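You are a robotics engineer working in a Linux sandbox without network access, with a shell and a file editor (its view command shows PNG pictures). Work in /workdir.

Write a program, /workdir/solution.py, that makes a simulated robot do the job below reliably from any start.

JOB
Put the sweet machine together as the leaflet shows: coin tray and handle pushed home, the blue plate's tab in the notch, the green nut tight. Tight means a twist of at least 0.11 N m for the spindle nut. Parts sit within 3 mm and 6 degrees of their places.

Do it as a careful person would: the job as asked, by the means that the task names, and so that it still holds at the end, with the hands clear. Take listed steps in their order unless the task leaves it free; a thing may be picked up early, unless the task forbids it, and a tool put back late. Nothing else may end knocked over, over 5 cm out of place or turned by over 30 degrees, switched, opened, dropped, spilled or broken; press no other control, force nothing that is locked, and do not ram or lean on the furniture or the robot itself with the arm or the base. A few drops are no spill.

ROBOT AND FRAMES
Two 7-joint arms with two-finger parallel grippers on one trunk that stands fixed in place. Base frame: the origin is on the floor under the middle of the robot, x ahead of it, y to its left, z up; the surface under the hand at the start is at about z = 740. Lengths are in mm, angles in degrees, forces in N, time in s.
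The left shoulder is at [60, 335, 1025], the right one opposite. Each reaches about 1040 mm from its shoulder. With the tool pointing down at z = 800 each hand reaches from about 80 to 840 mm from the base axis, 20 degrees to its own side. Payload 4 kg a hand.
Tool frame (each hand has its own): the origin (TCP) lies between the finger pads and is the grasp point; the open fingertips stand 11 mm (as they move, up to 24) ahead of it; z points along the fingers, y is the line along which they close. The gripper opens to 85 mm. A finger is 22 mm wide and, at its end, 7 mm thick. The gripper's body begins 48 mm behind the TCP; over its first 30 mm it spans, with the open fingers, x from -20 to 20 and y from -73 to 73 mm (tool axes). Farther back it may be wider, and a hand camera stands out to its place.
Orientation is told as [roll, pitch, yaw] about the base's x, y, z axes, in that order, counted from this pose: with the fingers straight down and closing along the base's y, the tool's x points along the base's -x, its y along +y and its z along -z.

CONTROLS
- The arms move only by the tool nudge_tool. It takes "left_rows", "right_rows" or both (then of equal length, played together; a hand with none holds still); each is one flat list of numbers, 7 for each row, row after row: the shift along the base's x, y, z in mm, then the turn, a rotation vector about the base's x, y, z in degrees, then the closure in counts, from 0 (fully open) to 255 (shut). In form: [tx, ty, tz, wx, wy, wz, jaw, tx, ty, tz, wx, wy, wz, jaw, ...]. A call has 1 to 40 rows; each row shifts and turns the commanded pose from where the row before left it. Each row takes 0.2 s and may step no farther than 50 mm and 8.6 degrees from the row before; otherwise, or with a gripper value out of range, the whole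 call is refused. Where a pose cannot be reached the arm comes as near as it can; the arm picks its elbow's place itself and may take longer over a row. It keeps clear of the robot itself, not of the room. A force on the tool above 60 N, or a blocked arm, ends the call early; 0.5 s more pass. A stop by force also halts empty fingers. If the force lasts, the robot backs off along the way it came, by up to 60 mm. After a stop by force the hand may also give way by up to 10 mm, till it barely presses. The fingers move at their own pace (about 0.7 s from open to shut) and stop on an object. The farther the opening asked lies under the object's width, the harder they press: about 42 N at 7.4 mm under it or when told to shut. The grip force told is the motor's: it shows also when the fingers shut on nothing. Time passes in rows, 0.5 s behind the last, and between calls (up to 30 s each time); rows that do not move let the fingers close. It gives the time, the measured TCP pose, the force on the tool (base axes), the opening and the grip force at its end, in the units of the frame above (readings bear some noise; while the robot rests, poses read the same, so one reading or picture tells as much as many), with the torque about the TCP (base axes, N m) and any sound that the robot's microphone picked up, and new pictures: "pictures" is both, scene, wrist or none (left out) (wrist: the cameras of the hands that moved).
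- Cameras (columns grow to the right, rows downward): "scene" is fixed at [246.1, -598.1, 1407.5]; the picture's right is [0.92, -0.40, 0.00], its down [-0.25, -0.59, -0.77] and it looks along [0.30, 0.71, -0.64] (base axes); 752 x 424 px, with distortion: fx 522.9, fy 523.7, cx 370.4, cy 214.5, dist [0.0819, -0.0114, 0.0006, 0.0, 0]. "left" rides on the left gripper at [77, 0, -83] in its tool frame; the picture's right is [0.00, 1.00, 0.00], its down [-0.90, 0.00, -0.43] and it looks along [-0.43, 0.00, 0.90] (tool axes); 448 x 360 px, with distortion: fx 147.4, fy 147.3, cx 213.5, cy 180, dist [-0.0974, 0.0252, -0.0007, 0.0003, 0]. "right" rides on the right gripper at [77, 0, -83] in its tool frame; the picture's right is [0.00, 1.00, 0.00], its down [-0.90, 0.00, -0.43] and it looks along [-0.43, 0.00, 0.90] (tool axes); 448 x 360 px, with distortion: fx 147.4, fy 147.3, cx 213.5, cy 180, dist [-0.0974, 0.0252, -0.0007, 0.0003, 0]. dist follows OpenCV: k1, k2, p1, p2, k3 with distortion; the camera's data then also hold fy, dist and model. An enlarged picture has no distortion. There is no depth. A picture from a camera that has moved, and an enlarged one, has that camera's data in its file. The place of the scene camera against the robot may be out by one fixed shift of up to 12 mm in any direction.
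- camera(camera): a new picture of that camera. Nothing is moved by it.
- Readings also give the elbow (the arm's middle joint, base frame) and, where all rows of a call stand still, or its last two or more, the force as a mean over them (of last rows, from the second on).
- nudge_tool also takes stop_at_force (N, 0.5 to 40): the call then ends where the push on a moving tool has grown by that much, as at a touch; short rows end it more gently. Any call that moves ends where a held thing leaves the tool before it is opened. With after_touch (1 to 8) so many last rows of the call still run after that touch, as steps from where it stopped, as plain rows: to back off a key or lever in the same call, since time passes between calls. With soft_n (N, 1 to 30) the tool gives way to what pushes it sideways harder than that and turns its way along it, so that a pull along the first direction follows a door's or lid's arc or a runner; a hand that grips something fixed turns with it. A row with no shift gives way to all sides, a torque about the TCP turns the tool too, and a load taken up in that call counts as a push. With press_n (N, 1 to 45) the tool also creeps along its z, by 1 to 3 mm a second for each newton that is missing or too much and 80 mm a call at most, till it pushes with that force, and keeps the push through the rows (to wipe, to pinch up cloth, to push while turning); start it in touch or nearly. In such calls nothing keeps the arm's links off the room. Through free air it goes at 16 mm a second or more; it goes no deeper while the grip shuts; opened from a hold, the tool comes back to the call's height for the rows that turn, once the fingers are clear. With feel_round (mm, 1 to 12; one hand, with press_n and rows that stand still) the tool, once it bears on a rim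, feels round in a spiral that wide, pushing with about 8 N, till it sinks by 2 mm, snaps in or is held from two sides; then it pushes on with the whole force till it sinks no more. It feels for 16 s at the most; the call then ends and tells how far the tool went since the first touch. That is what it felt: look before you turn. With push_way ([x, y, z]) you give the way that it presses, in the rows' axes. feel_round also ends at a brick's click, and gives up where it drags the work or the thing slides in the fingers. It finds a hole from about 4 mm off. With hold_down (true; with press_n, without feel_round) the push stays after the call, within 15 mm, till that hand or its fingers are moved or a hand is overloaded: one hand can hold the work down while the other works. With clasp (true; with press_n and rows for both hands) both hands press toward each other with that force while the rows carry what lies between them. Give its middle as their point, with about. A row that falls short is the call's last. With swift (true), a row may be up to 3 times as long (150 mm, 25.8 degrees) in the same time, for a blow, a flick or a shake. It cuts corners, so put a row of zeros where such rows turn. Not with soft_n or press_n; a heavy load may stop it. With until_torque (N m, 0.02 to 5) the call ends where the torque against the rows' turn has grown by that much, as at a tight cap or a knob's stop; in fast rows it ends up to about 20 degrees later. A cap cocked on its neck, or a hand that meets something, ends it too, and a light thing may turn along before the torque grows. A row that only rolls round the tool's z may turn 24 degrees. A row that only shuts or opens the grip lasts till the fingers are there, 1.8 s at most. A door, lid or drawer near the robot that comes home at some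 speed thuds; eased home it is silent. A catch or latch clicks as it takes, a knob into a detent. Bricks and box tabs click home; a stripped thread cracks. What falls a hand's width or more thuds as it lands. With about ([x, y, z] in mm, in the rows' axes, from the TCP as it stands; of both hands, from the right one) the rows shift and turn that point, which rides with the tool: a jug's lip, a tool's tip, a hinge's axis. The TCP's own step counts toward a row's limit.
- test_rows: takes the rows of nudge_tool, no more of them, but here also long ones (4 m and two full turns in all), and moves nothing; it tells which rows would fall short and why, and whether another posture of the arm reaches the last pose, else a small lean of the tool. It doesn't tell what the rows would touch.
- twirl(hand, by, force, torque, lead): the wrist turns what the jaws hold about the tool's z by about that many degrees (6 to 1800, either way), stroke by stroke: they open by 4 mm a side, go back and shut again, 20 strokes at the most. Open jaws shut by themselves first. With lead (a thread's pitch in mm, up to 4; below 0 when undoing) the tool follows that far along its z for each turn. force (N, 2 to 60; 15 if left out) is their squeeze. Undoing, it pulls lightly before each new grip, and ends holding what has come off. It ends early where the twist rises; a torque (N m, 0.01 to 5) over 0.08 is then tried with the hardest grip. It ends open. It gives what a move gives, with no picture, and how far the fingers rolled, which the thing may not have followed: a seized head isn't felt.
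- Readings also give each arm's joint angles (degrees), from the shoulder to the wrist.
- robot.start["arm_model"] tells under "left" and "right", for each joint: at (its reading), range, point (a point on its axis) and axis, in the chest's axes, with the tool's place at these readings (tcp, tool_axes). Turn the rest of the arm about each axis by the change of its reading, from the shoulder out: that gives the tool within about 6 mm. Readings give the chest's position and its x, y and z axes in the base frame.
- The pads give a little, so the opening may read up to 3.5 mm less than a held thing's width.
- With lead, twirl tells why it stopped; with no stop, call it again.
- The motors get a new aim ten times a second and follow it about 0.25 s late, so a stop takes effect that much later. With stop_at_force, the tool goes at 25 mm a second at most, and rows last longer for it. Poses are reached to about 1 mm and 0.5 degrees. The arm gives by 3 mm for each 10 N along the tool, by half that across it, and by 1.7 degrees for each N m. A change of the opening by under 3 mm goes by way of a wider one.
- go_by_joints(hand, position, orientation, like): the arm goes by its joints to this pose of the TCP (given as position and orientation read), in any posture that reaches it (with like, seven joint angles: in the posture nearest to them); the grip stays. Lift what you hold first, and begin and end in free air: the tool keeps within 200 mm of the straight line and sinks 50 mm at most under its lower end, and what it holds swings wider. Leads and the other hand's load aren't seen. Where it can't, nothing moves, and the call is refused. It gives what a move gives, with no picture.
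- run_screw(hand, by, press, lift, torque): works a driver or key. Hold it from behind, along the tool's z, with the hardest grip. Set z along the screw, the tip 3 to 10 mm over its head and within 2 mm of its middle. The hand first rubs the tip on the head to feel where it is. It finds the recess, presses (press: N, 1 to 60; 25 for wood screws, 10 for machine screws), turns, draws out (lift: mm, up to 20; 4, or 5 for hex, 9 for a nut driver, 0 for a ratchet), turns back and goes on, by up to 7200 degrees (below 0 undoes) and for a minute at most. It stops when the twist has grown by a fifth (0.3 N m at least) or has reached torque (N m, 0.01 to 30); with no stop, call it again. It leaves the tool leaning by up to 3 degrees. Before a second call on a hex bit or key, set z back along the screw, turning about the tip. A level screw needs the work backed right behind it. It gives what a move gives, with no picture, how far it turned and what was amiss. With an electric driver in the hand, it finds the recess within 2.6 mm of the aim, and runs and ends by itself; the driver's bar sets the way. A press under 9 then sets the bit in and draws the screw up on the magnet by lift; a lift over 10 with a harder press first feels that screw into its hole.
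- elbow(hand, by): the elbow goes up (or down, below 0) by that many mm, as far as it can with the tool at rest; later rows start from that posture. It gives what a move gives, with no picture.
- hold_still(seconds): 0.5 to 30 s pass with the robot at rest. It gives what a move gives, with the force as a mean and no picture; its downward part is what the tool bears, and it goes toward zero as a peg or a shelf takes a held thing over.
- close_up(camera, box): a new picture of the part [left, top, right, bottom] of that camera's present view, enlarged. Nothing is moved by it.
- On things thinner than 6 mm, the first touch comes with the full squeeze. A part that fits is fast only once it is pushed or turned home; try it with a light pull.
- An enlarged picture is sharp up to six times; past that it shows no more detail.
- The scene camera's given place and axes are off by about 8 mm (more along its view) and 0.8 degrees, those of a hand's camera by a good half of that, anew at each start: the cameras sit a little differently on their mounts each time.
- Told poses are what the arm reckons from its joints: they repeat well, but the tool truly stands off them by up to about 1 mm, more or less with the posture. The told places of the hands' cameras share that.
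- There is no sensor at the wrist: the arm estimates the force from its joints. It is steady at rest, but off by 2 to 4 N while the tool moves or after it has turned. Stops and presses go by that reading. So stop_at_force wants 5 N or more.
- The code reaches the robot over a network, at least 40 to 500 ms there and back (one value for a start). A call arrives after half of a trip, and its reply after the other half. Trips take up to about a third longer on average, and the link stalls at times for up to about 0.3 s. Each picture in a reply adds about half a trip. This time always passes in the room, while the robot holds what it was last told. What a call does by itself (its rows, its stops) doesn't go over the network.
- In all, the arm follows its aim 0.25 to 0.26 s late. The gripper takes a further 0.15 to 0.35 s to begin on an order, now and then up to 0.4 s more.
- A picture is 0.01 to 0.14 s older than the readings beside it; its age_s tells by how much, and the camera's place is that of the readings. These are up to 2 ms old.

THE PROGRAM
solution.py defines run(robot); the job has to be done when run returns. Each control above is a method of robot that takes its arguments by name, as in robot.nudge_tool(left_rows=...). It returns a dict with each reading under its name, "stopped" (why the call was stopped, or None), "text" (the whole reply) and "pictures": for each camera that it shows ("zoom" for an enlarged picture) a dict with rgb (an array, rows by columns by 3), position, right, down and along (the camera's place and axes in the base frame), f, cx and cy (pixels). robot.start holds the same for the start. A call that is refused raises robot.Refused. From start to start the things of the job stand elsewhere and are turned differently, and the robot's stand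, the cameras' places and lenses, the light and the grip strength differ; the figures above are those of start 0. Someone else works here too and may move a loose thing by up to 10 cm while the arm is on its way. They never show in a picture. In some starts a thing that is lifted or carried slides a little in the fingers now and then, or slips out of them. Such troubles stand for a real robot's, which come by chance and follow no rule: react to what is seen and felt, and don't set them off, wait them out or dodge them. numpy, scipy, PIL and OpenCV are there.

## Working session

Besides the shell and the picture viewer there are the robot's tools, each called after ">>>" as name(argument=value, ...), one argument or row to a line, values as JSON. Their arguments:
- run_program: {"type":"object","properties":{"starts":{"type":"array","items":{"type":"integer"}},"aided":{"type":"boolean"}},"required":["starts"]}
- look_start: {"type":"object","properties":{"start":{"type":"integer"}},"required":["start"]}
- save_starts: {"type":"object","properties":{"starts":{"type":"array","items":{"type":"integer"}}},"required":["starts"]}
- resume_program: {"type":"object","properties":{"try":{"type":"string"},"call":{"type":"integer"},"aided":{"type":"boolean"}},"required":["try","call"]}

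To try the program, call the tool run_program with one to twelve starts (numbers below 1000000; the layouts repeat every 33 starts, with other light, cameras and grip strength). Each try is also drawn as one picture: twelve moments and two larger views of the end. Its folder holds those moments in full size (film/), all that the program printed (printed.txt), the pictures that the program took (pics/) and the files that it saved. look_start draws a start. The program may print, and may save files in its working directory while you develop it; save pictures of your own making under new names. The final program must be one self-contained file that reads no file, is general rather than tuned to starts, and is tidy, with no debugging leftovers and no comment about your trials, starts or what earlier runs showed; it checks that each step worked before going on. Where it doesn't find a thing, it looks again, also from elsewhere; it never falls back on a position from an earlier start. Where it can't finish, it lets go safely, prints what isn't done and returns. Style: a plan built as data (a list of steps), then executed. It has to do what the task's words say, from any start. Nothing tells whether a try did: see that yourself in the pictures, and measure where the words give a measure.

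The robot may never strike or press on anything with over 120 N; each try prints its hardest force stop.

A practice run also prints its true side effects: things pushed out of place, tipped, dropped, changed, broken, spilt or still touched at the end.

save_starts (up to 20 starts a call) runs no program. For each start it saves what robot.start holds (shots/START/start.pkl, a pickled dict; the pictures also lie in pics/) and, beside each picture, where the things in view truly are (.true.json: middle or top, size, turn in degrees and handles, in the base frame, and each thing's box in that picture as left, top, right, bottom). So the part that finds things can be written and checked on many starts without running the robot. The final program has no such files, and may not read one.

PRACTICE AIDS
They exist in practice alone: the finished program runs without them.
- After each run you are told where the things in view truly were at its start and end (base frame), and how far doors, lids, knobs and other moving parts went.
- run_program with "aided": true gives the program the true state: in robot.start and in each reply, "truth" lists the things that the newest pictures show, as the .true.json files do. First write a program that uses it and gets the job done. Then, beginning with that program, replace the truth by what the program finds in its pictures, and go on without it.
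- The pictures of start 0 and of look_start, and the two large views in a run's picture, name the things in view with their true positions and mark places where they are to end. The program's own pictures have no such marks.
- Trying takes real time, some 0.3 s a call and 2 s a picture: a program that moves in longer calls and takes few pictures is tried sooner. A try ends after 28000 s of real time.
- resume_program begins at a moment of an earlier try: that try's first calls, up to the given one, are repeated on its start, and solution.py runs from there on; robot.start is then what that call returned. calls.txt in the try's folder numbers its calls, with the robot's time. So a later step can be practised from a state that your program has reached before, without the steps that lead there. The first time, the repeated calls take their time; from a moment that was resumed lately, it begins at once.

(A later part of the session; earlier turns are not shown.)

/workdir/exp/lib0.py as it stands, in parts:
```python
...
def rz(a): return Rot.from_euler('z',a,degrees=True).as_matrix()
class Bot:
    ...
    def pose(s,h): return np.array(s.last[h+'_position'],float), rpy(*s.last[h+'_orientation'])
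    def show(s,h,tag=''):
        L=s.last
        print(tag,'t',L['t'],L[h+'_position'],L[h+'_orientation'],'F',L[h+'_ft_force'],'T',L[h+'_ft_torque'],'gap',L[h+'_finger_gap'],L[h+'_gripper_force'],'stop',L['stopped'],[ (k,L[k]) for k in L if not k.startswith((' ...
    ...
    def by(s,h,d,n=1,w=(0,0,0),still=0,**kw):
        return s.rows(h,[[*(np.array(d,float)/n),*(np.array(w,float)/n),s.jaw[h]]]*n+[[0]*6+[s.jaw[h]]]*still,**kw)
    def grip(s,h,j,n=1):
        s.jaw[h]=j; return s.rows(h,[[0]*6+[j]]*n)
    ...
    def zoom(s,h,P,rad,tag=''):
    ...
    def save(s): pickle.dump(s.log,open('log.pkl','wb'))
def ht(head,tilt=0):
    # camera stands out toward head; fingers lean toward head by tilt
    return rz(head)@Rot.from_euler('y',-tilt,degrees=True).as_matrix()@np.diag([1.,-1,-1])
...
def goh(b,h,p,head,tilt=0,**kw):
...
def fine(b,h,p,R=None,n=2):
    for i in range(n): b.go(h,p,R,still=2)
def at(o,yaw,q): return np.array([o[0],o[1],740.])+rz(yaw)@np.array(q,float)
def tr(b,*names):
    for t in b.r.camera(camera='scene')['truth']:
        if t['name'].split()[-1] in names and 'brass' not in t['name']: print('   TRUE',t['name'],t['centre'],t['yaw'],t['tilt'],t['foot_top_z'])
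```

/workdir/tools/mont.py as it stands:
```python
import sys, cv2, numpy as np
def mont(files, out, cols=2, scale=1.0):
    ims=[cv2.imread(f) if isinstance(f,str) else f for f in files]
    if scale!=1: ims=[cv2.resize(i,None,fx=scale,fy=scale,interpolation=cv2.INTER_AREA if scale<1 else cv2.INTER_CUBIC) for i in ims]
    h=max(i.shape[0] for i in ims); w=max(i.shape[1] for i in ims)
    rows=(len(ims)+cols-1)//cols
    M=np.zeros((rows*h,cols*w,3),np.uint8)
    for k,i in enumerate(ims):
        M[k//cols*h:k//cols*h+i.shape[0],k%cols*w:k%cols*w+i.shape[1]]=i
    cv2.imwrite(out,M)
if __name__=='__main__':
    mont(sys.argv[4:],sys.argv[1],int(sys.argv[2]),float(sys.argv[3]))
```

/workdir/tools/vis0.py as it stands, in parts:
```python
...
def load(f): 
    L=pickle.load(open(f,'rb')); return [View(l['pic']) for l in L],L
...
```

View /workdir/tmp/a.png

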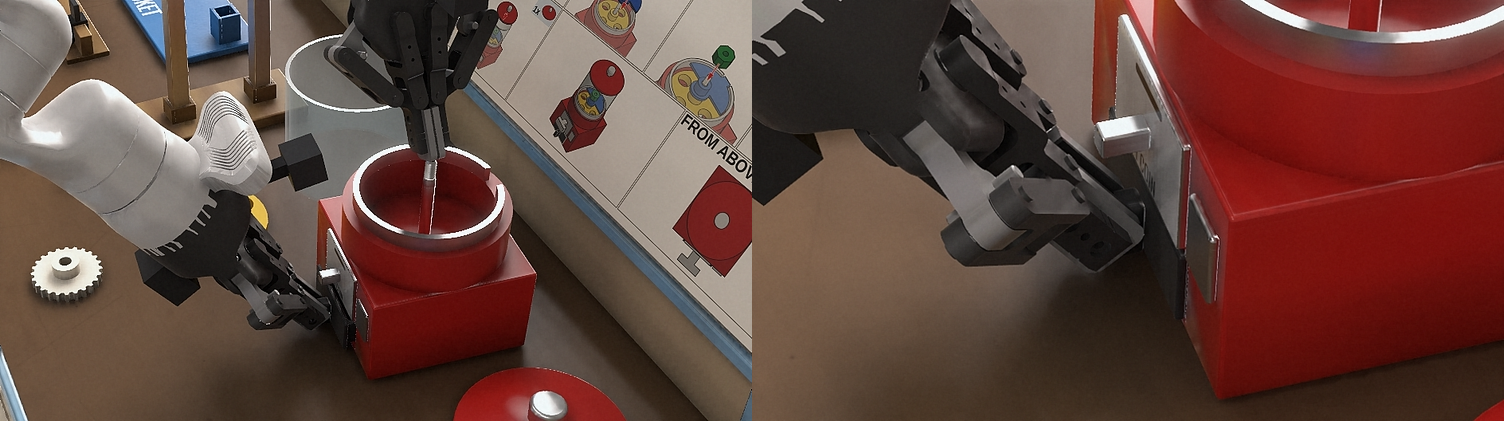

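```bash
cd /workdir && grep -n "58.\|57." runs/011_start0/calls.txt; cat > exp/e9.py <<'EOF'
def run(robot):
    b=Bot(robot); t0=time.time()
    h='right'
    B=(617.15,-18.4); by=-97.66
    d=rz(by)@[0,1,0]
    def rel(): return 'rel '+str((rz(-by)@(b.pose(h)[0]-at(B,by,[0,0,0]))).round(1))
    b.by(h,[0,0,-1.3],still=2); b.by(h,d*5.5,n=2,still=2); b.show(h,rel()); b.grip(h,190); b.by(h,-d*50,n=4); b.by(h,[0,0,80],n=3); tr(b,'tray','base')
    H=(337.4,-150.8); hy=-90
    b.jaw[h]=70
    goh(b,h,at(H,hy,[0,-13.9,80]),0,30); fine(b,h,at(H,hy,[0,-13.9,25]),ht(0,30)); b.grip(h,255); b.show(h,'grip'); b.by(h,[0,0,10],n=3); b.by(h,[0,0,60],n=3)
    goh(b,h,at(B,by,[0,-125,70]),by+90,30)
    for dx,dz in ((0,0),(0.7,0),(-.7,0),(0,.7),(0,-.7)):
        fine(b,h,at(B,by,[dx,-80-14-13.9-3,70+dz]),ht(by+90,30),3); b.show(h,'front '+rel()); tr(b,'base','handle'); b.zoom(h,at(B,by,[0,-85,53]),30)
        b.by(h,d*7,n=4,still=2); b.show(h,'in '+rel())
        if (rz(-by)@(b.pose(h)[0]-at(B,by,[0,0,0])))[1]>-105.5: break
    for i in range(10):
        b.by(h,d*2,still=2); b.show(h,'push '+rel())
    tr(b,'handle','base'); b.zoom('scene',[550,-10,790],50); b.zoom(h,at(B,by,[0,-75,53]),30)
    for i in range(7):
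        b.by(h,-d*2,still=2); b.show(h,'pull '+rel())
    tr(b,'handle','base')
    b.save(); print(time.time()-t0)
EOF
cat exp/lib0.py exp/e9.py > solution.py
```

```text
43:43 57.2 s nudge_tool
44:44 58.3 s nudge_tool
57:57 70.0 s nudge_tool
58:58 71.1 s nudge_tool
```

>>> resume_program(
  try="011_start0",
  call=44,
  aided=true,
)

```text
start 0: the program ran to its end; ended at 103 s after 42 calls; force stops 0; side effects: none; picture: runs/013_start0/film.png
truly, at the start (base frame, mm): sweet machine base middle [608.0, -18.0, 813.0], turned -98.0 degrees; coin tray middle [410.0, -74.0, 753.0], turned -112.0 degrees; wing handle middle [452.0, 34.0, 748.0], turned -26.0 degrees; drive gear middle [385.0, 124.0, 749.0], turned -126.0 degrees; pocket wheel middle [512.0, 133.0, 751.0], turned -75.0 degrees; cover plate middle [510.0, -204.0, 747.0], turned -109.0 degrees; sweet machine globe middle [656.0, 162.0, 790.0], turned -91.0 degrees; sweet machine lid middle [636.0, -172.0, 761.0], turned -178.0 degrees; spindle nut middle [427.0, -208.0, 748.0], turned -76.0 degrees; square post middle [540.0, 280.0, 841.0], turned -90.0 degrees; square post middle [620.0, 280.0, 841.0], turned -90.0 degrees; brass thumb nut middle [435.0, 250.0, 748.0], turned 90.0 degrees; brass thumb nut middle [400.0, 310.0, 748.0], turned 90.0 degrees; post block middle [580.0, 280.0, 754.0], turned -90.0 degrees; small soy sauce bottle middle [585.0, -360.0, 801.0], turned 3.0 degrees; peg hook middle [467.0, 451.0, 769.0], turned -90.0 degrees
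truly, at the end (base frame, mm): sweet machine base middle [619.0, -19.0, 813.0], turned -98.0 degrees; coin tray middle [597.0, -14.0, 758.0], turned -98.0 degrees; wing handle middle [337.0, -151.0, 748.0], turned -90.0 degrees; drive gear middle [385.0, 124.0, 749.0], turned -126.0 degrees; pocket wheel middle [512.0, 133.0, 751.0], turned -75.0 degrees; cover plate middle [510.0, -204.0, 747.0], turned -109.0 degrees; sweet machine globe middle [656.0, 162.0, 790.0], turned -91.0 degrees; sweet machine lid middle [636.0, -172.0, 761.0], turned -178.0 degrees; spindle nut middle [427.0, -208.0, 748.0], turned -76.0 degrees; brass thumb nut middle [435.0, 250.0, 748.0], turned 90.0 degrees; square post middle [540.0, 280.0, 841.0], turned -90.0 degrees; post block middle [580.0, 280.0, 754.0], turned -90.0 degrees; square post middle [620.0, 280.0, 841.0], turned -90.0 degrees; sweet machine leaflet middle [849.0, -16.0, 953.0], turned -90.0 degrees; brass thumb nut middle [400.0, 310.0, 748.0], turned 90.0 degrees; peg hook middle [467.0, 451.0, 769.0], turned -90.0 degrees
9 stop None []
push rel [  -0.5 -101.2   70.1] t 86.8 [516.9, -4.4, 810.1] [0.2, 29.7, 172.7] F [-7.7, 2.2, 1.4] T [-0.04, -0.12, -0.13] gap 0.0 31.7 stop None []
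push rel [  -0.6 -101.1   70.1] t 88.0 [517.0, -4.3, 810.1] [0.1, 29.6, 172.3] F [-11.6, -0.2, 2.7] T [0.07, 0.03, -0.05] gap 0.0 32.2 stop None []
push rel [  -0.9 -100.1   70.4] t 89.1 [518.1, -4.2, 810.4] [0.0, 29.6, 172.4] F [-13.2, 0.4, 2.1] T [0.14, -0.02, -0.03] gap 0.0 32.0 stop None []
push rel [ -1.4 -98.3  70.1] t 90.3 [519.9, -3.9, 810.1] [-0.1, 29.5, 172.4] F [-13.3, 1.6, 1.8] T [0.07, -0.05, -0.02] gap 0.0 32.2 stop None []
push rel [ -2.  -96.3  70.5] t 91.4 [522.0, -3.6, 810.5] [-0.1, 29.5, 172.4] F [-15.4, 2.2, 3.0] T [0.08, -0.16, -0.01] gap 0.0 31.8 stop None []
push rel [ -1.7 -93.9  70.3] t 92.5 [524.3, -4.2, 810.3] [-0.2, 29.5, 172.4] F [-13.4, 3.1, 2.5] T [0.0, -0.03, 0.02] gap 0.0 31.8 stop None []
push rel [ -1.3 -91.2  69.8] t 93.7 [526.9, -5.0, 809.8] [-0.1, 29.6, 172.4] F [-12.7, 2.3, 2.3] T [-0.11, -0.08, -0.03] gap 0.0 32.1 stop None []
push rel [ -1.6 -90.4  70.1] t 94.8 [527.8, -4.8, 810.1] [0.0, 29.5, 172.4] F [-16.7, 2.8, 3.7] T [-0.22, -0.16, -0.09] gap 0.0 32.6 stop None []
   TRUE sweet machine base [619.0, -19.0, 813.0] -98.0 0 [740.0, 886.0]
   TRUE wing handle [337.0, -151.0, 748.0] -90.0 0 [740.0, 756.0]
pull rel [ -1.6 -90.4  70. ] t 96.2 [527.8, -4.8, 810.0] [-0.1, 29.7, 172.3] F [-13.2, 3.1, 2.7] T [-0.19, -0.22, -0.09] gap 0.0 32.2 stop None []
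pull rel [ -1.6 -90.5  69.9] t 97.4 [527.7, -4.8, 809.9] [-0.2, 29.9, 172.3] F [-8.1, 3.4, 2.6] T [-0.01, -0.14, 0.03] gap 0.0 31.6 stop None []
pull rel [ -0.4 -90.2  70.1] t 98.5 [527.8, -6.0, 810.1] [-0.2, 30.0, 172.1] F [-4.9, 2.6, 2.1] T [-0.06, -0.09, 0.0] gap 0.0 31.9 stop None []
pull rel [ -0.1 -91.4  70.1] t 99.7 [526.6, -6.1, 810.1] [-0.1, 30.1, 172.1] F [-1.4, 1.2, 1.2] T [-0.02, -0.05, 0.01] gap 0.0 33.6 stop None []
pull rel [  0.6 -94.   70. ] t 100.8 [523.9, -6.5, 810.0] [-0.1, 30.1, 172.1] F [-0.6, 1.0, 2.5] T [0.02, 0.11, -0.02] gap 0.0 33.3 stop None []
pull rel [ -0.2 -96.   70. ] t 102.0 [522.0, -5.4, 810.0] [-0.1, 30.1, 172.1] F [-1.0, 0.9, 0.2] T [0.03, -0.16, -0.05] gap 0.0 34.1 stop None []
pull rel [  0.3 -97.9  70.2] t 103.1 [520.1, -5.6, 810.2] [-0.1, 30.1, 172.1] F [-2.4, 0.7, 0.4] T [0.05, -0.33, -0.04] gap 0.0 33.6 stop None []
   TRUE sweet machine base [619.0, -19.0, 813.0] -98.0 0 [740.0, 885.0]
   TRUE wing handle [337.0, -151.0, 748.0] -90.0 0 [740.0, 756.0]
37.94195818901062
```

```bash
cd /workdir && cut -c1-210 runs/013_start0/printed.txt | head -24;  python3 tools/mont.py tmp/a.png 3 1 runs/013_start0/pics/*zoom*.png
```

```text
rel [ -0.2 -89.9  33.6] t 60.8 [528.1, -6.2, 773.6] [-0.1, 37.9, 172.5] F [-4.1, 0.3, 0.1] T [0.0, -0.12, 0.1] gap 10.0 41.9 stop None []
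   TRUE sweet machine base [608.0, -18.0, 813.0] -98.0 0 [740.0, 885.0]
   TRUE coin tray [586.0, -13.0, 758.0] -98.0 0 [745.0, 771.0]
grip t 73.2 [332.2, -139.6, 805.4] [0.9, 29.8, 179.4] F [-2.3, 0.1, 1.9] T [0.05, -0.21, 0.07] gap 0.0 33.4 stop None []
front rel [  -0.2 -110.8   70.1] t 81.5 [507.4, -3.4, 810.1] [0.2, 29.9, 172.6] F [-2.3, 0.7, 0.8] T [-0.03, -0.26, 0.01] gap 0.0 33.6 stop None []
   TRUE sweet machine base [608.0, -18.0, 813.0] -98.0 0 [740.0, 885.0]
   TRUE wing handle [337.0, -151.0, 748.0] -90.0 0 [740.0, 756.0]
in rel [-1.000e-01 -1.042e+02  7.020e+01] t 83.4 [513.9, -4.4, 810.2] [0.2, 29.9, 172.6] F [-1.5, 1.7, 1.2] T [-0.15, -0.14, -0.02] gap 0.0 34.0 stop None []
push rel [   0.4 -102.2   70. ] t 84.5 [515.8, -5.2, 810.0] [0.2, 29.9, 172.6] F [-3.1, 0.9, 0.1] T [-0.01, -0.43, -0.01] gap 0.0 33.8 stop None []
push rel [  -0.5 -101.2   70.1] t 85.7 [516.9, -4.4, 810.1] [0.2, 29.8, 172.6] F [-4.9, 2.2, 0.7] T [-0.06, -0.28, -0.1] gap 0.0 31.9 stop None []
push rel [  -0.5 -101.2   70.1] t 86.8 [516.9, -4.4, 810.1] [0.2, 29.7, 172.7] F [-7.7, 2.2, 1.4] T [-0.04, -0.12, -0.13] gap 0.0 31.7 stop None []
push rel [  -0.6 -101.1   70.1] t 88.0 [517.0, -4.3, 810.1] [0.1, 29.6, 172.3] F [-11.6, -0.2, 2.7] T [0.07, 0.03, -0.05] gap 0.0 32.2 stop None []
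push rel [  -0.9 -100.1   70.4] t 89.1 [518.1, -4.2, 810.4] [0.0, 29.6, 172.4] F [-13.2, 0.4, 2.1] T [0.14, -0.02, -0.03] gap 0.0 32.0 stop None []
push rel [ -1.4 -98.3  70.1] t 90.3 [519.9, -3.9, 810.1] [-0.1, 29.5, 172.4] F [-13.3, 1.6, 1.8] T [0.07, -0.05, -0.02] gap 0.0 32.2 stop None []
push rel [ -2.  -96.3  70.5] t 91.4 [522.0, -3.6, 810.5] [-0.1, 29.5, 172.4] F [-15.4, 2.2, 3.0] T [0.08, -0.16, -0.01] gap 0.0 31.8 stop None []
push rel [ -1.7 -93.9  70.3] t 92.5 [524.3, -4.2, 810.3] [-0.2, 29.5, 172.4] F [-13.4, 3.1, 2.5] T [0.0, -0.03, 0.02] gap 0.0 31.8 stop None []
push rel [ -1.3 -91.2  69.8] t 93.7 [526.9, -5.0, 809.8] [-0.1, 29.6, 172.4] F [-12.7, 2.3, 2.3] T [-0.11, -0.08, -0.03] gap 0.0 32.1 stop None []
push rel [ -1.6 -90.4  70.1] t 94.8 [527.8, -4.8, 810.1] [0.0, 29.5, 172.4] F [-16.7, 2.8, 3.7] T [-0.22, -0.16, -0.09] gap 0.0 32.6 stop None []
   TRUE sweet machine base [619.0, -19.0, 813.0] -98.0 0 [740.0, 886.0]
   TRUE wing handle [337.0, -151.0, 748.0] -90.0 0 [740.0, 756.0]
pull rel [ -1.6 -90.4  70. ] t 96.2 [527.8, -4.8, 810.0] [-0.1, 29.7, 172.3] F [-13.2, 3.1, 2.7] T [-0.19, -0.22, -0.09] gap 0.0 32.2 stop None []
pull rel [ -1.6 -90.5  69.9] t 97.4 [527.7, -4.8, 809.9] [-0.2, 29.9, 172.3] F [-8.1, 3.4, 2.6] T [-0.01, -0.14, 0.03] gap 0.0 31.6 stop None []
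pull rel [ -0.4 -90.2  70.1] t 98.5 [527.8, -6.0, 810.1] [-0.2, 30.0, 172.1] F [-4.9, 2.6, 2.1] T [-0.06, -0.09, 0.0] gap 0.0 31.9 stop None []
pull rel [ -0.1 -91.4  70.1] t 99.7 [526.6, -6.1, 810.1] [-0.1, 30.1, 172.1] F [-1.4, 1.2, 1.2] T [-0.02, -0.05, 0.01] gap 0.0 33.6 stop None []
```

View /workdir/tmp/a.png

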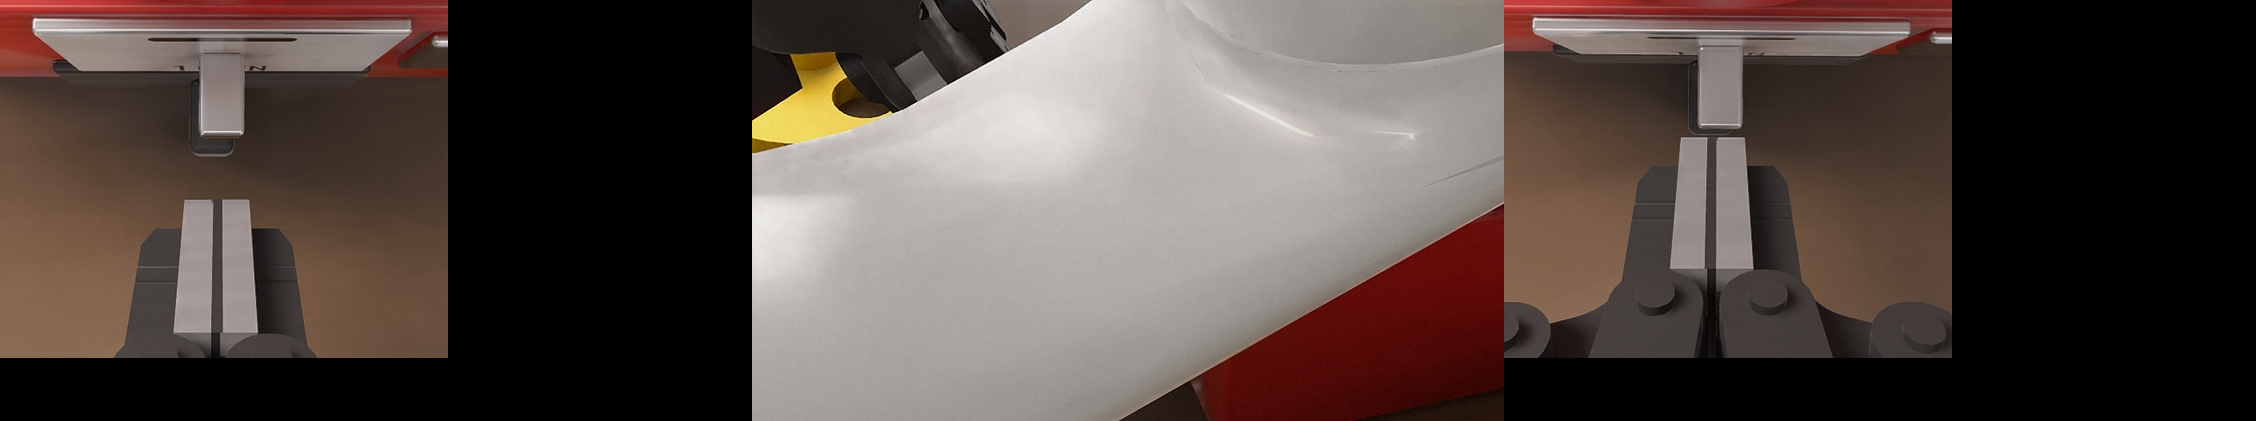

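```bash
cd /workdir && sed -i 's/,0,30)/,0,18)/; s/ht(0,30)/ht(0,18)/; s/by+90,30/by+90,18/g; s/13\.9/11.5/g' exp/e9.py && sed -i 's/>-105.5/>-103.2/' exp/e9.py && cat exp/lib0.py exp/e9.py > solution.py; python3 -c "
import pickle;s=pickle.load(open('shots/0/start.pkl','rb'))
for h in ('left','right'):
  m=s['arm_model'][h]; print(m if not isinstance(m,dict) else '\n'.join(f'{k}: {v}' for k,v in m.items()))"
```

```text
at: [-0.51, 9.48, -23.82, 87.23, 3.8, 84.11, 156.63]
range: [[-175.0, 175.0], [-126.0, 126.0], [-175.0, 175.0], [2.0, 145.0], [-175.0, 175.0], [-117.0, 117.0], [-175.0, 175.0]]
point: [[60.0, 330.0, -128.4], [60.0, 335.4, 0.0], [94.5, 342.1, 207.5], [126.7, 336.5, 415.4], [314.4, 248.3, 394.4], [411.1, 206.2, 383.6], [410.9, 206.0, 216.1]]
axis: [[0.0, 0.0, -1.0], [-0.0089, 1.0, 0.0], [0.1646, 0.0015, 0.9864], [0.3902, 0.9183, -0.0665], [0.9128, -0.3953, -0.1028], [0.3973, 0.9177, -0.0005], [-0.0004, -0.0003, -1.0]]
slides: [False, False, False, False, False, False, False]
tcp: [410.9, 206.0, 74.1]
tool_axes: [[-1.0, 0.0007, 0.0004], [0.0007, 1.0, -0.0003], [-0.0004, -0.0003, -1.0]]
at: [-26.21, 17.21, -63.51, 80.96, 15.38, 91.04, 144.04]
range: [[-175.0, 175.0], [-126.0, 126.0], [-175.0, 175.0], [2.0, 145.0], [-175.0, 175.0], [-117.0, 117.0], [-175.0, 175.0]]
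point: [[60.0, -330.0, -128.4], [57.6, -334.8, 0.0], [110.7, -368.0, 201.0], [162.9, -390.6, 403.6], [328.0, -263.3, 409.4], [413.7, -201.0, 411.5], [413.8, -200.8, 244.0]]
axis: [[0.0, 0.0, 1.0], [0.4416, 0.8972, 0.0], [-0.2655, 0.1307, -0.9552], [-0.5701, 0.7777, 0.2649], [-0.8096, -0.5867, -0.0197], [-0.5868, 0.8097, -0.0003], [-0.0014, -0.0006, 1.0]]
slides: [False, False, False, False, False, False, False]
tcp: [414.0, -200.7, 102.0]
tool_axes: [[-1.0, 0.0004, -0.0014], [0.0004, 1.0, 0.0006], [0.0014, 0.0006, -1.0]]
```

>>> resume_program(
  try="011_start0",
  call=44,
  aided=true,
)

```text
start 0: the program ran to its end; ended at 123 s after 66 calls; force stops 0; side effects: sweets handle is still touched; picture: runs/014_start0/film.png
truly, at the start (base frame, mm): sweet machine base middle [608.0, -18.0, 813.0], turned -98.0 degrees; coin tray middle [410.0, -74.0, 753.0], turned -112.0 degrees; wing handle middle [452.0, 34.0, 748.0], turned -26.0 degrees; drive gear middle [385.0, 124.0, 749.0], turned -126.0 degrees; pocket wheel middle [512.0, 133.0, 751.0], turned -75.0 degrees; cover plate middle [510.0, -204.0, 747.0], turned -109.0 degrees; sweet machine globe middle [656.0, 162.0, 790.0], turned -91.0 degrees; sweet machine lid middle [636.0, -172.0, 761.0], turned -178.0 degrees; spindle nut middle [427.0, -208.0, 748.0], turned -76.0 degrees; square post middle [540.0, 280.0, 841.0], turned -90.0 degrees; square post middle [620.0, 280.0, 841.0], turned -90.0 degrees; brass thumb nut middle [435.0, 250.0, 748.0], turned 90.0 degrees; brass thumb nut middle [400.0, 310.0, 748.0], turned 90.0 degrees; post block middle [580.0, 280.0, 754.0], turned -90.0 degrees; small soy sauce bottle middle [585.0, -360.0, 801.0], turned 3.0 degrees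; peg hook middle [467.0, 451.0, 769.0], turned -90.0 degrees
truly, at the end (base frame, mm): sweet machine base middle [624.0, -19.0, 813.0], turned -98.0 degrees; coin tray middle [602.0, -14.0, 758.0], turned -98.0 degrees; wing handle middle [533.0, -7.0, 791.0], turned -97.0 degrees; drive gear middle [385.0, 124.0, 749.0], turned -126.0 degrees; pocket wheel middle [512.0, 133.0, 751.0], turned -75.0 degrees; cover plate middle [510.0, -204.0, 747.0], turned -109.0 degrees; sweet machine globe middle [656.0, 162.0, 790.0], turned -91.0 degrees; sweet machine lid middle [636.0, -172.0, 761.0], turned -178.0 degrees; spindle nut middle [427.0, -208.0, 748.0], turned -76.0 degrees; brass thumb nut middle [435.0, 250.0, 748.0], turned 90.0 degrees; square post middle [540.0, 280.0, 841.0], turned -90.0 degrees; post block middle [580.0, 280.0, 754.0], turned -90.0 degrees; square post middle [620.0, 280.0, 841.0], turned -90.0 degrees; sweet machine leaflet middle [849.0, -16.0, 953.0], turned -90.0 degrees; brass thumb nut middle [400.0, 310.0, 748.0], turned 90.0 degrees; peg hook middle [467.0, 451.0, 769.0], turned -90.0 degrees
one []
push rel [  -1.  -104.2   68.6] t 106.9 [514.0, -3.5, 808.6] [0.1, 17.4, 172.9] F [-15.4, 1.8, 2.6] T [-0.09, -0.29, -0.1] gap 43.9 41.9 stop None []
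push rel [  -1.7 -102.4   68.2] t 108.0 [515.9, -3.1, 808.2] [0.1, 17.4, 172.9] F [-14.6, 2.6, 2.0] T [-0.07, -0.36, -0.02] gap 43.9 41.9 stop None []
push rel [  -1.5 -100.7   67.9] t 109.2 [517.5, -3.5, 807.9] [0.0, 17.4, 172.9] F [-15.6, 1.3, 2.7] T [0.12, -0.35, 0.07] gap 43.9 42.1 stop None []
push rel [ -1.4 -97.4  67.9] t 110.3 [520.8, -4.0, 807.9] [0.0, 17.4, 172.9] F [-14.4, 1.6, 2.0] T [0.03, -0.44, 0.1] gap 43.9 41.9 stop None []
push rel [ -1.4 -95.5  67.9] t 111.5 [522.7, -4.3, 807.9] [0.0, 17.4, 172.9] F [-12.9, 2.3, 1.6] T [-0.08, -0.3, 0.01] gap 43.9 42.1 stop None []
push rel [ -1.5 -93.4  67.8] t 112.6 [524.8, -4.5, 807.8] [0.0, 17.4, 172.9] F [-13.0, 2.4, 2.7] T [-0.1, -0.18, 0.03] gap 43.9 41.8 stop None []
push rel [ -1.5 -91.7  68. ] t 113.7 [526.5, -4.7, 808.0] [0.0, 17.3, 172.9] F [-13.7, 0.8, 2.2] T [0.09, -0.28, 0.11] gap 43.9 41.2 stop None []
push rel [ -1.3 -88.9  68.1] t 114.9 [529.2, -5.3, 808.1] [0.0, 17.4, 172.9] F [-11.3, 1.5, 0.8] T [0.0, -0.23, 0.11] gap 43.9 41.6 stop None []
   TRUE sweet machine base [624.0, -19.0, 813.0] -98.0 0 [740.0, 885.0]
   TRUE wing handle [540.0, -7.0, 789.0] -97.0 3 [780.0, 797.0]
pull rel [ -1.2 -88.9  67.9] t 116.3 [529.2, -5.4, 807.9] [0.0, 17.6, 172.8] F [-10.3, 1.5, 1.3] T [0.03, -0.35, 0.13] gap 43.9 41.3 stop None []
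pull rel [ -1. -89.  68.] t 117.5 [529.1, -5.5, 808.0] [0.0, 17.6, 172.8] F [-7.4, 1.2, 0.2] T [0.05, -0.37, 0.14] gap 43.9 41.7 stop None []
pull rel [  0.1 -89.2  68.1] t 118.6 [528.7, -6.6, 808.1] [0.0, 17.9, 172.7] F [-2.9, 1.4, 1.4] T [-0.07, -0.1, 0.04] gap 43.9 41.6 stop None []
pull rel [  0.1 -90.1  69.5] t 119.7 [527.8, -6.5, 809.5] [-0.1, 18.0, 172.6] F [-1.2, 0.3, 0.5] T [-0.07, -0.25, 0.09] gap 43.9 41.3 stop None []
pull rel [ -0.  -91.3  68.9] t 120.9 [526.7, -6.2, 808.9] [-0.1, 18.0, 172.6] F [-1.2, -0.2, 0.9] T [0.06, -0.29, 0.11] gap 43.9 41.9 stop None []
pull rel [  0.3 -93.3  68.9] t 122.0 [524.6, -6.3, 808.9] [-0.1, 18.0, 172.6] F [-1.2, -0.3, -0.1] T [0.06, -0.38, 0.07] gap 43.9 41.8 stop None []
pull rel [ -0.5 -95.7  69.8] t 123.2 [522.4, -5.2, 809.8] [-0.1, 18.0, 172.6] F [-1.0, 1.5, -1.2] T [-0.21, -0.37, -0.01] gap 43.9 41.5 stop None []
   TRUE sweet machine base [624.0, -19.0, 813.0] -98.0 0 [740.0, 885.0]
   TRUE wing handle [533.0, -7.0, 791.0] -97.0 2 [782.0, 799.0]
48.444355726242065
```

```bash
cd /workdir && cut -c1-210 runs/014_start0/printed.txt | head -16;  python3 tools/mont.py tmp/a.png 3 1 runs/014_start0/pics/*zoom*.png
```

```text
rel [ -0.2 -89.9  33.6] t 60.8 [528.1, -6.2, 773.6] [-0.1, 37.9, 172.5] F [-4.1, 0.3, 0.1] T [0.0, -0.12, 0.1] gap 10.0 41.9 stop None []
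   TRUE sweet machine base [608.0, -18.0, 813.0] -98.0 0 [740.0, 885.0]
   TRUE coin tray [586.0, -13.0, 758.0] -98.0 0 [745.0, 771.0]
grip t 71.8 [326.1, -150.2, 765.8] [0.1, 18.0, 179.7] F [-3.3, 0.4, 2.9] T [-0.04, -0.52, 0.09] gap 43.9 41.5 stop None []
front rel [   0.2 -108.8   70.4] t 80.2 [509.3, -4.1, 810.4] [-0.1, 18.1, 171.9] F [-2.6, 2.5, 0.2] T [-0.23, -0.36, -0.11] gap 43.9 41.6 stop None []
   TRUE sweet machine base [608.0, -18.0, 813.0] -98.0 0 [740.0, 885.0]
   TRUE wing handle [520.0, -5.0, 791.0] -98.0 2 [783.0, 800.0]
in rel [  -0.9 -105.4   70. ] t 82.2 [512.8, -3.5, 810.0] [0.0, 17.8, 172.0] F [-11.6, 1.4, 2.7] T [-0.14, -0.6, 0.04] gap 43.9 41.5 stop None []
front rel [   0.6 -107.8   69.9] t 85.6 [510.2, -4.6, 809.9] [-0.1, 17.8, 172.4] F [-2.0, 1.2, -0.2] T [0.05, -0.35, -0.06] gap 43.9 41.5 stop None []
   TRUE sweet machine base [608.0, -18.0, 813.0] -98.0 0 [740.0, 885.0]
   TRUE wing handle [521.0, -6.0, 791.0] -98.0 3 [782.0, 799.0]
in rel [   0.4 -105.3   69.2] t 87.5 [512.7, -4.8, 809.2] [-0.2, 17.9, 172.0] F [-8.9, 0.0, 2.3] T [0.15, -0.3, -0.02] gap 43.9 41.7 stop None []
front rel [  -1.  -108.6   69.8] t 90.9 [509.7, -2.9, 809.8] [-0.1, 17.7, 172.5] F [-3.3, 1.7, -1.2] T [-0.09, -0.51, 0.02] gap 43.9 41.3 stop None []
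   TRUE sweet machine base [608.0, -18.0, 813.0] -98.0 0 [740.0, 885.0]
   TRUE wing handle [521.0, -4.0, 791.0] -98.0 3 [782.0, 799.0]
in rel [  -1.4 -105.4   69.4] t 92.8 [512.9, -3.0, 809.4] [0.2, 17.7, 172.7] F [-7.3, 0.4, 2.7] T [0.01, -0.18, -0.08] gap 43.9 41.5 stop None []
```

View /workdir/tmp/a.png

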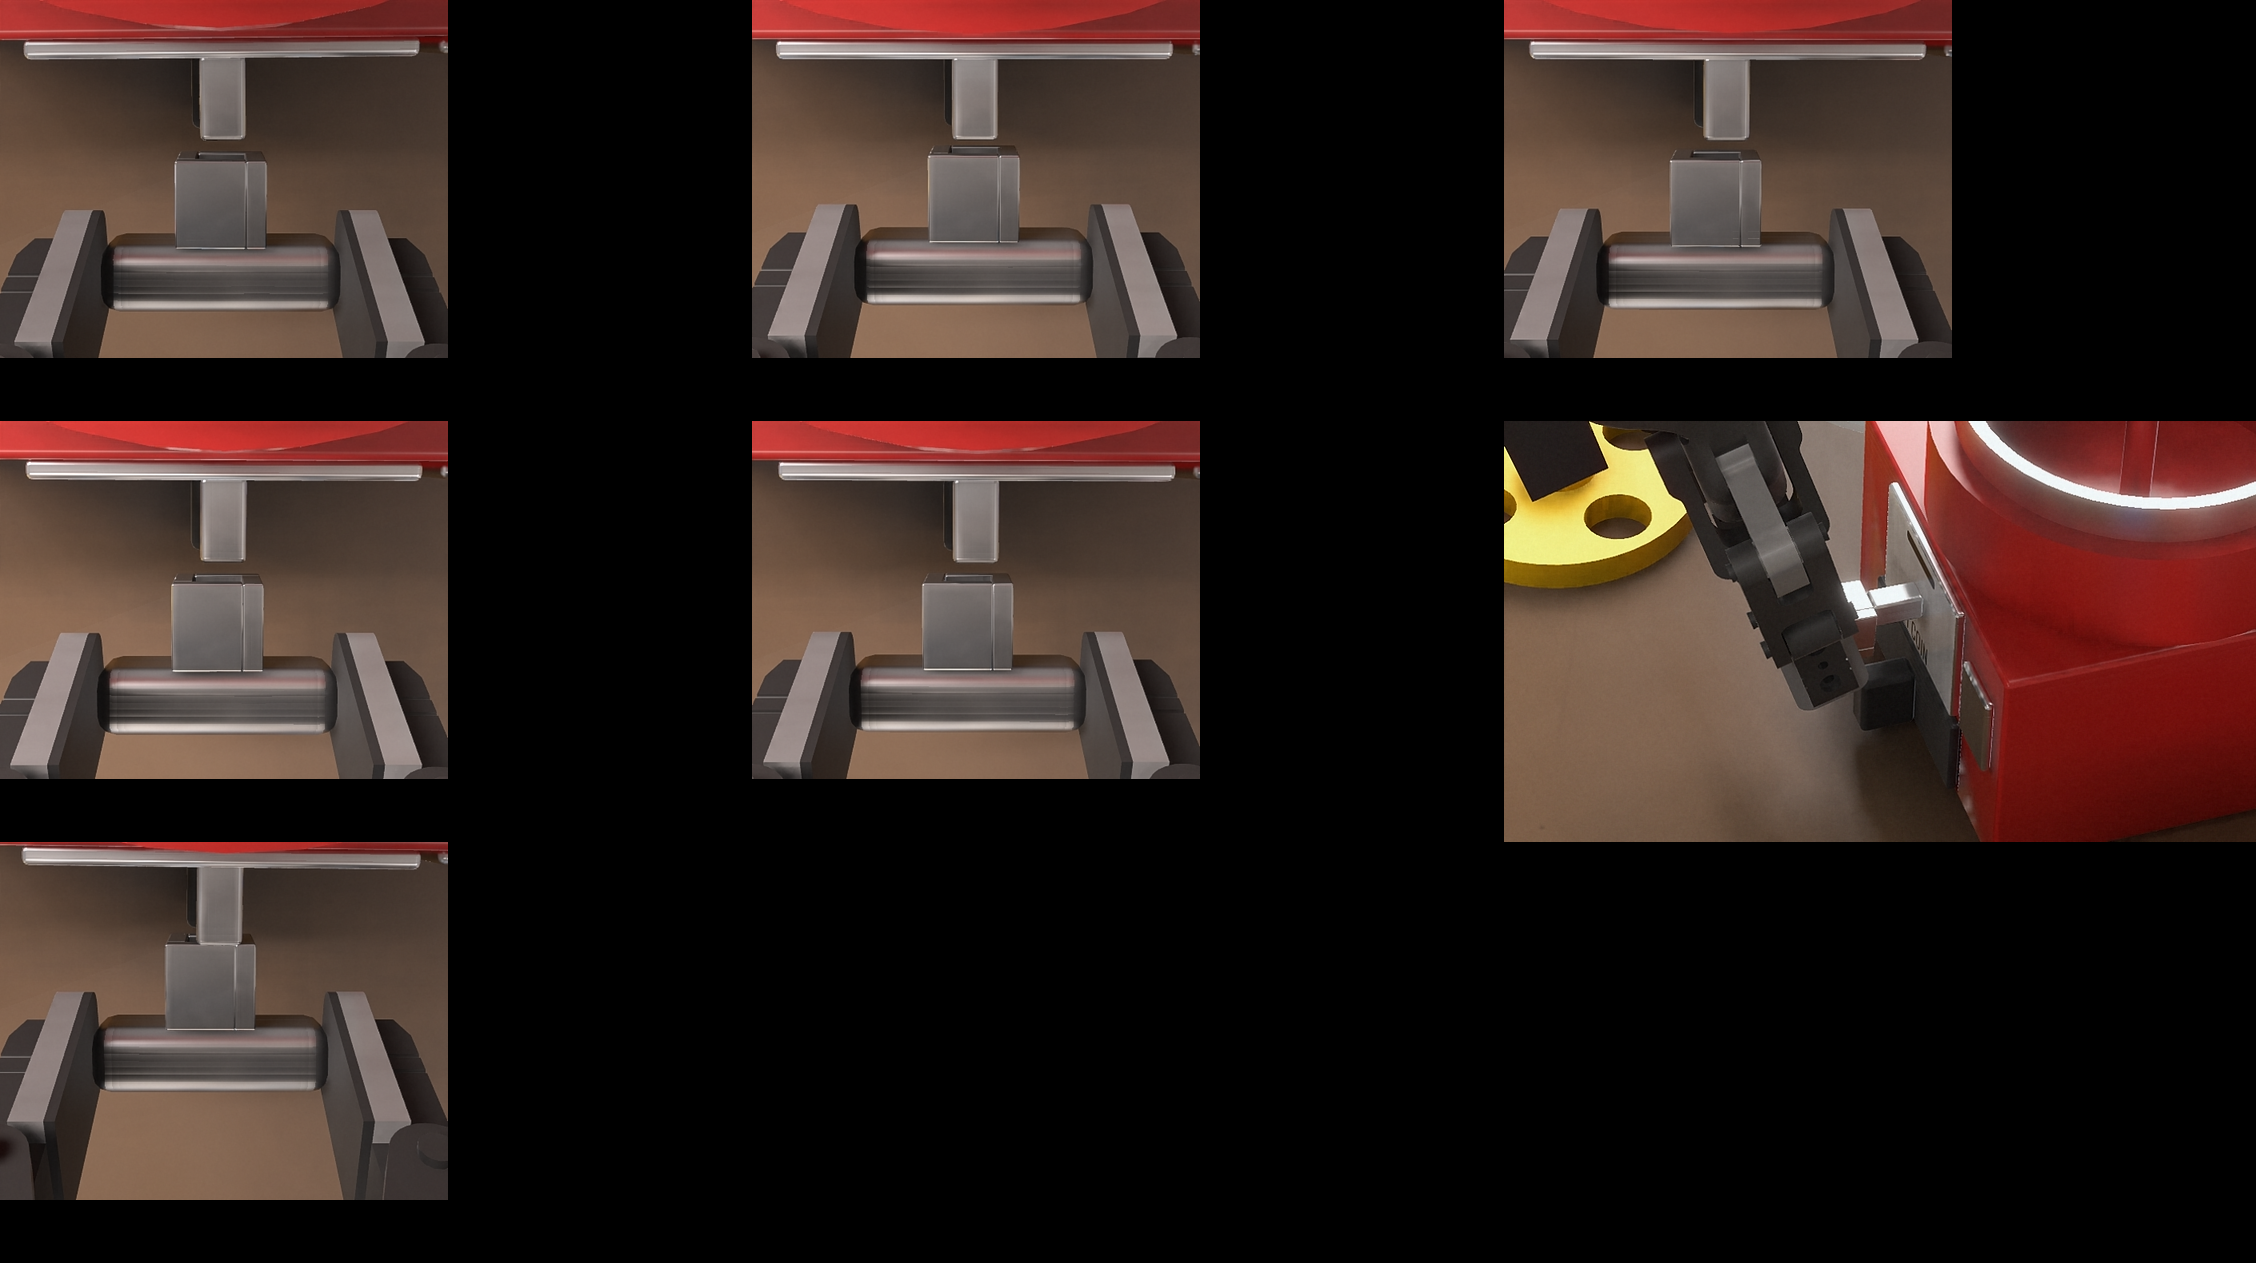

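```bash
cd /workdir && grep " 80.2" runs/014_start0/calls.txt; cat > exp/e10.py <<'EOF'
def run(robot):
    b=Bot(robot); t0=time.time()
    h='right'
    B=(617.15,-18.4); by=-97.66
    d=rz(by)@[0,1,0]
    def rel(): return 'rel '+str((rz(-by)@(b.pose(h)[0]-at(B,by,[0,0,0]))).round(1))
    b.by(h,d*2.5,still=2); b.show(h,rel())
    b.by(h,[0,0,0],n=5,press_n=8,feel_round=4,push_way=list(d)); b.show(h,'feel '+rel());  tr(b,'handle','base'); b.zoom(h,at(B,by,[0,-75,53]),30)
    for i in range(8):
        b.by(h,d*2,still=2); b.show(h,'push '+rel())
    tr(b,'handle','base'); b.zoom('scene',[550,-10,790],50); b.zoom(h,at(B,by,[0,-75,53]),30)
    for i in range(8):
        b.by(h,-d*2,still=2); b.show(h,'pull '+rel())
    tr(b,'handle','base')
    b.save(); print(time.time()-t0)
EOF
cat exp/lib0.py exp/e10.py > solution.py
```

```text
60 80.2 s nudge_tool
```

>>> resume_program(
  try="014_start0",
  call=60,
  aided=true,
)

```text
start 0: the program ran to its end; ended at 103 s after 26 calls; force stops 0; side effects: sweets handle is still touched; picture: runs/015_start0/film.png
truly, at the start (base frame, mm): sweet machine base middle [608.0, -18.0, 813.0], turned -98.0 degrees; coin tray middle [410.0, -74.0, 753.0], turned -112.0 degrees; wing handle middle [452.0, 34.0, 748.0], turned -26.0 degrees; drive gear middle [385.0, 124.0, 749.0], turned -126.0 degrees; pocket wheel middle [512.0, 133.0, 751.0], turned -75.0 degrees; cover plate middle [510.0, -204.0, 747.0], turned -109.0 degrees; sweet machine globe middle [656.0, 162.0, 790.0], turned -91.0 degrees; sweet machine lid middle [636.0, -172.0, 761.0], turned -178.0 degrees; spindle nut middle [427.0, -208.0, 748.0], turned -76.0 degrees; square post middle [540.0, 280.0, 841.0], turned -90.0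 degrees; square post middle [620.0, 280.0, 841.0], turned -90.0 degrees; brass thumb nut middle [435.0, 250.0, 748.0], turned 90.0 degrees; brass thumb nut middle [400.0, 310.0, 748.0], turned 90.0 degrees; post block middle [580.0, 280.0, 754.0], turned -90.0 degrees; small soy sauce bottle middle [585.0, -360.0, 801.0], turned 3.0 degrees; peg hook middle [467.0, 451.0, 769.0], turned -90.0 degrees
truly, at the end (base frame, mm): sweet machine base middle [617.0, -18.0, 813.0], turned -98.0 degrees; coin tray middle [594.0, -12.0, 758.0], turned -98.0 degrees; wing handle middle [539.0, -7.0, 793.0], turned -98.0 degrees; drive gear middle [385.0, 124.0, 749.0], turned -126.0 degrees; pocket wheel middle [512.0, 133.0, 751.0], turned -75.0 degrees; cover plate middle [510.0, -204.0, 747.0], turned -109.0 degrees; sweet machine globe middle [656.0, 162.0, 790.0], turned -91.0 degrees; sweet machine lid middle [636.0, -172.0, 761.0], turned -178.0 degrees; spindle nut middle [427.0, -208.0, 748.0], turned -76.0 degrees; brass thumb nut middle [435.0, 250.0, 748.0], turned 90.0 degrees; square post middle [540.0, 280.0, 841.0], turned -90.0 degrees; post block middle [580.0, 280.0, 754.0], turned -90.0 degrees; square post middle [620.0, 280.0, 841.0], turned -90.0 degrees; sweet machine leaflet middle [849.0, -16.0, 953.0], turned -90.0 degrees; brass thumb nut middle [400.0, 310.0, 748.0], turned 90.0 degrees; small soy sauce bottle middle [585.0, -360.0, 801.0], turned 3.0 degrees
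 43.9 41.3 stop None []
push rel [  0.2 -90.   70.8] t 87.0 [527.9, -6.6, 810.8] [0.4, 17.1, 172.5] F [-9.7, 0.3, 2.6] T [-0.18, -0.41, 0.04] gap 43.9 41.9 stop None []
push rel [  0.2 -90.   70.9] t 88.1 [527.9, -6.6, 810.9] [0.5, 17.0, 172.6] F [-13.7, -1.1, 4.3] T [-0.14, -0.36, 0.03] gap 43.9 41.6 stop None []
push rel [ -0.4 -89.3  70.6] t 89.3 [528.7, -6.1, 810.6] [0.5, 16.9, 172.6] F [-15.2, -0.5, 3.3] T [-0.03, -0.36, 0.02] gap 43.9 41.5 stop None []
push rel [ -1.3 -88.   70.4] t 90.4 [530.1, -5.4, 810.4] [0.4, 16.8, 172.5] F [-15.3, 0.8, 3.9] T [-0.16, -0.31, -0.09] gap 43.9 41.9 stop None []
push rel [ -1.5 -86.2  70.5] t 91.5 [531.9, -5.4, 810.5] [0.4, 16.8, 172.5] F [-15.6, 2.2, 4.3] T [-0.13, -0.24, -0.11] gap 43.9 42.0 stop None []
push rel [ -1.5 -83.3  70.6] t 92.7 [534.8, -5.8, 810.6] [0.4, 16.8, 172.5] F [-15.4, 1.9, 4.3] T [-0.12, -0.31, -0.12] gap 43.9 41.6 stop None []
push rel [ -1.7 -81.3  70.4] t 93.8 [536.8, -5.9, 810.4] [0.4, 16.7, 172.5] F [-16.1, 2.2, 4.1] T [-0.19, -0.31, -0.11] gap 43.9 42.0 stop None []
   TRUE sweet machine base [617.0, -18.0, 813.0] -98.0 0 [740.0, 885.0]
   TRUE wing handle [548.0, -7.0, 793.0] -98.0 0 [785.0, 801.0]
pull rel [ -1.7 -81.3  70.4] t 95.3 [536.8, -5.9, 810.4] [0.3, 16.8, 172.5] F [-12.3, 2.3, 3.1] T [-0.22, -0.27, -0.12] gap 43.9 41.5 stop None []
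pull rel [ -1.6 -81.4  70.3] t 96.4 [536.7, -6.0, 810.3] [0.2, 17.0, 172.5] F [-8.7, 3.6, 2.4] T [-0.25, -0.3, -0.11] gap 43.9 41.6 stop None []
pull rel [ -1.5 -81.5  70.3] t 97.6 [536.6, -6.1, 810.3] [0.2, 17.2, 172.4] F [-5.5, 2.7, 1.7] T [-0.18, -0.35, -0.06] gap 43.9 41.4 stop None []
pull rel [ -0.7 -81.7  70.3] t 98.7 [536.3, -6.8, 810.3] [0.1, 17.4, 172.4] F [-1.8, 3.7, 0.9] T [-0.13, -0.3, -0.02] gap 43.9 42.2 stop None []
pull rel [ -0.6 -84.   70.9] t 99.8 [534.0, -6.6, 810.9] [0.2, 17.4, 172.4] F [0.2, 3.6, 0.6] T [-0.03, -0.08, 0.0] gap 43.9 41.6 stop None []
pull rel [ -0.4 -86.1  70.9] t 101.0 [531.9, -6.5, 810.9] [0.1, 17.4, 172.4] F [0.7, 4.0, 1.5] T [0.0, -0.04, 0.01] gap 43.9 41.5 stop None []
pull rel [ -0.8 -88.   70.8] t 102.1 [530.0, -5.9, 810.8] [0.2, 17.4, 172.4] F [0.5, 3.8, 0.2] T [-0.07, -0.15, 0.01] gap 43.9 41.7 stop None []
pull rel [ -0.7 -89.7  70.4] t 103.3 [528.3, -5.7, 810.4] [0.2, 17.4, 172.4] F [-0.2, 3.2, 0.0] T [0.13, -0.3, 0.06] gap 43.9 41.5 stop None []
   TRUE sweet machine base [617.0, -18.0, 813.0] -98.0 0 [740.0, 885.0]
   TRUE wing handle [539.0, -7.0, 793.0] -98.0 1 [785.0, 801.0]
22.200798749923706
```

```bash
cd /workdir && cut -c1-330 runs/015_start0/printed.txt | head -8;  python3 tools/mont.py tmp/a.png 3 .8 runs/015_start0/pics/*zoom*.png
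```

```text
rel [   0.3 -106.    69.9] t 81.4 [512.1, -4.6, 809.9] [0.0, 18.1, 172.3] F [-3.3, 1.5, -0.4] T [-0.08, -0.43, 0.04] gap 43.9 41.9 stop None []
feel rel [  0.3 -90.2  70.7] t 84.5 [527.7, -6.7, 810.7] [0.3, 17.4, 172.3] F [-3.3, 0.8, 0.5] T [-0.13, -0.54, 0.03] gap 43.9 41.8 stop stopped in row 5 (right hand): it sank and bears again, or is held from two sides; the commanded pose is now the measured one [('the right tool went since the first touch', [12.9, -1.9, 0.4]), 
   TRUE sweet machine base [608.0, -18.0, 813.0] -98.0 0 [740.0, 885.0]
   TRUE wing handle [539.0, -8.0, 793.0] -98.0 0 [785.0, 801.0]
push rel [  0.2 -90.1  70.8] t 85.8 [527.8, -6.6, 810.8] [0.4, 17.2, 172.4] F [-7.3, 0.1, 1.4] T [-0.14, -0.54, 0.02] gap 43.9 41.3 stop None []
push rel [  0.2 -90.   70.8] t 87.0 [527.9, -6.6, 810.8] [0.4, 17.1, 172.5] F [-9.7, 0.3, 2.6] T [-0.18, -0.41, 0.04] gap 43.9 41.9 stop None []
push rel [  0.2 -90.   70.9] t 88.1 [527.9, -6.6, 810.9] [0.5, 17.0, 172.6] F [-13.7, -1.1, 4.3] T [-0.14, -0.36, 0.03] gap 43.9 41.6 stop None []
push rel [ -0.4 -89.3  70.6] t 89.3 [528.7, -6.1, 810.6] [0.5, 16.9, 172.6] F [-15.2, -0.5, 3.3] T [-0.03, -0.36, 0.02] gap 43.9 41.5 stop None []
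```

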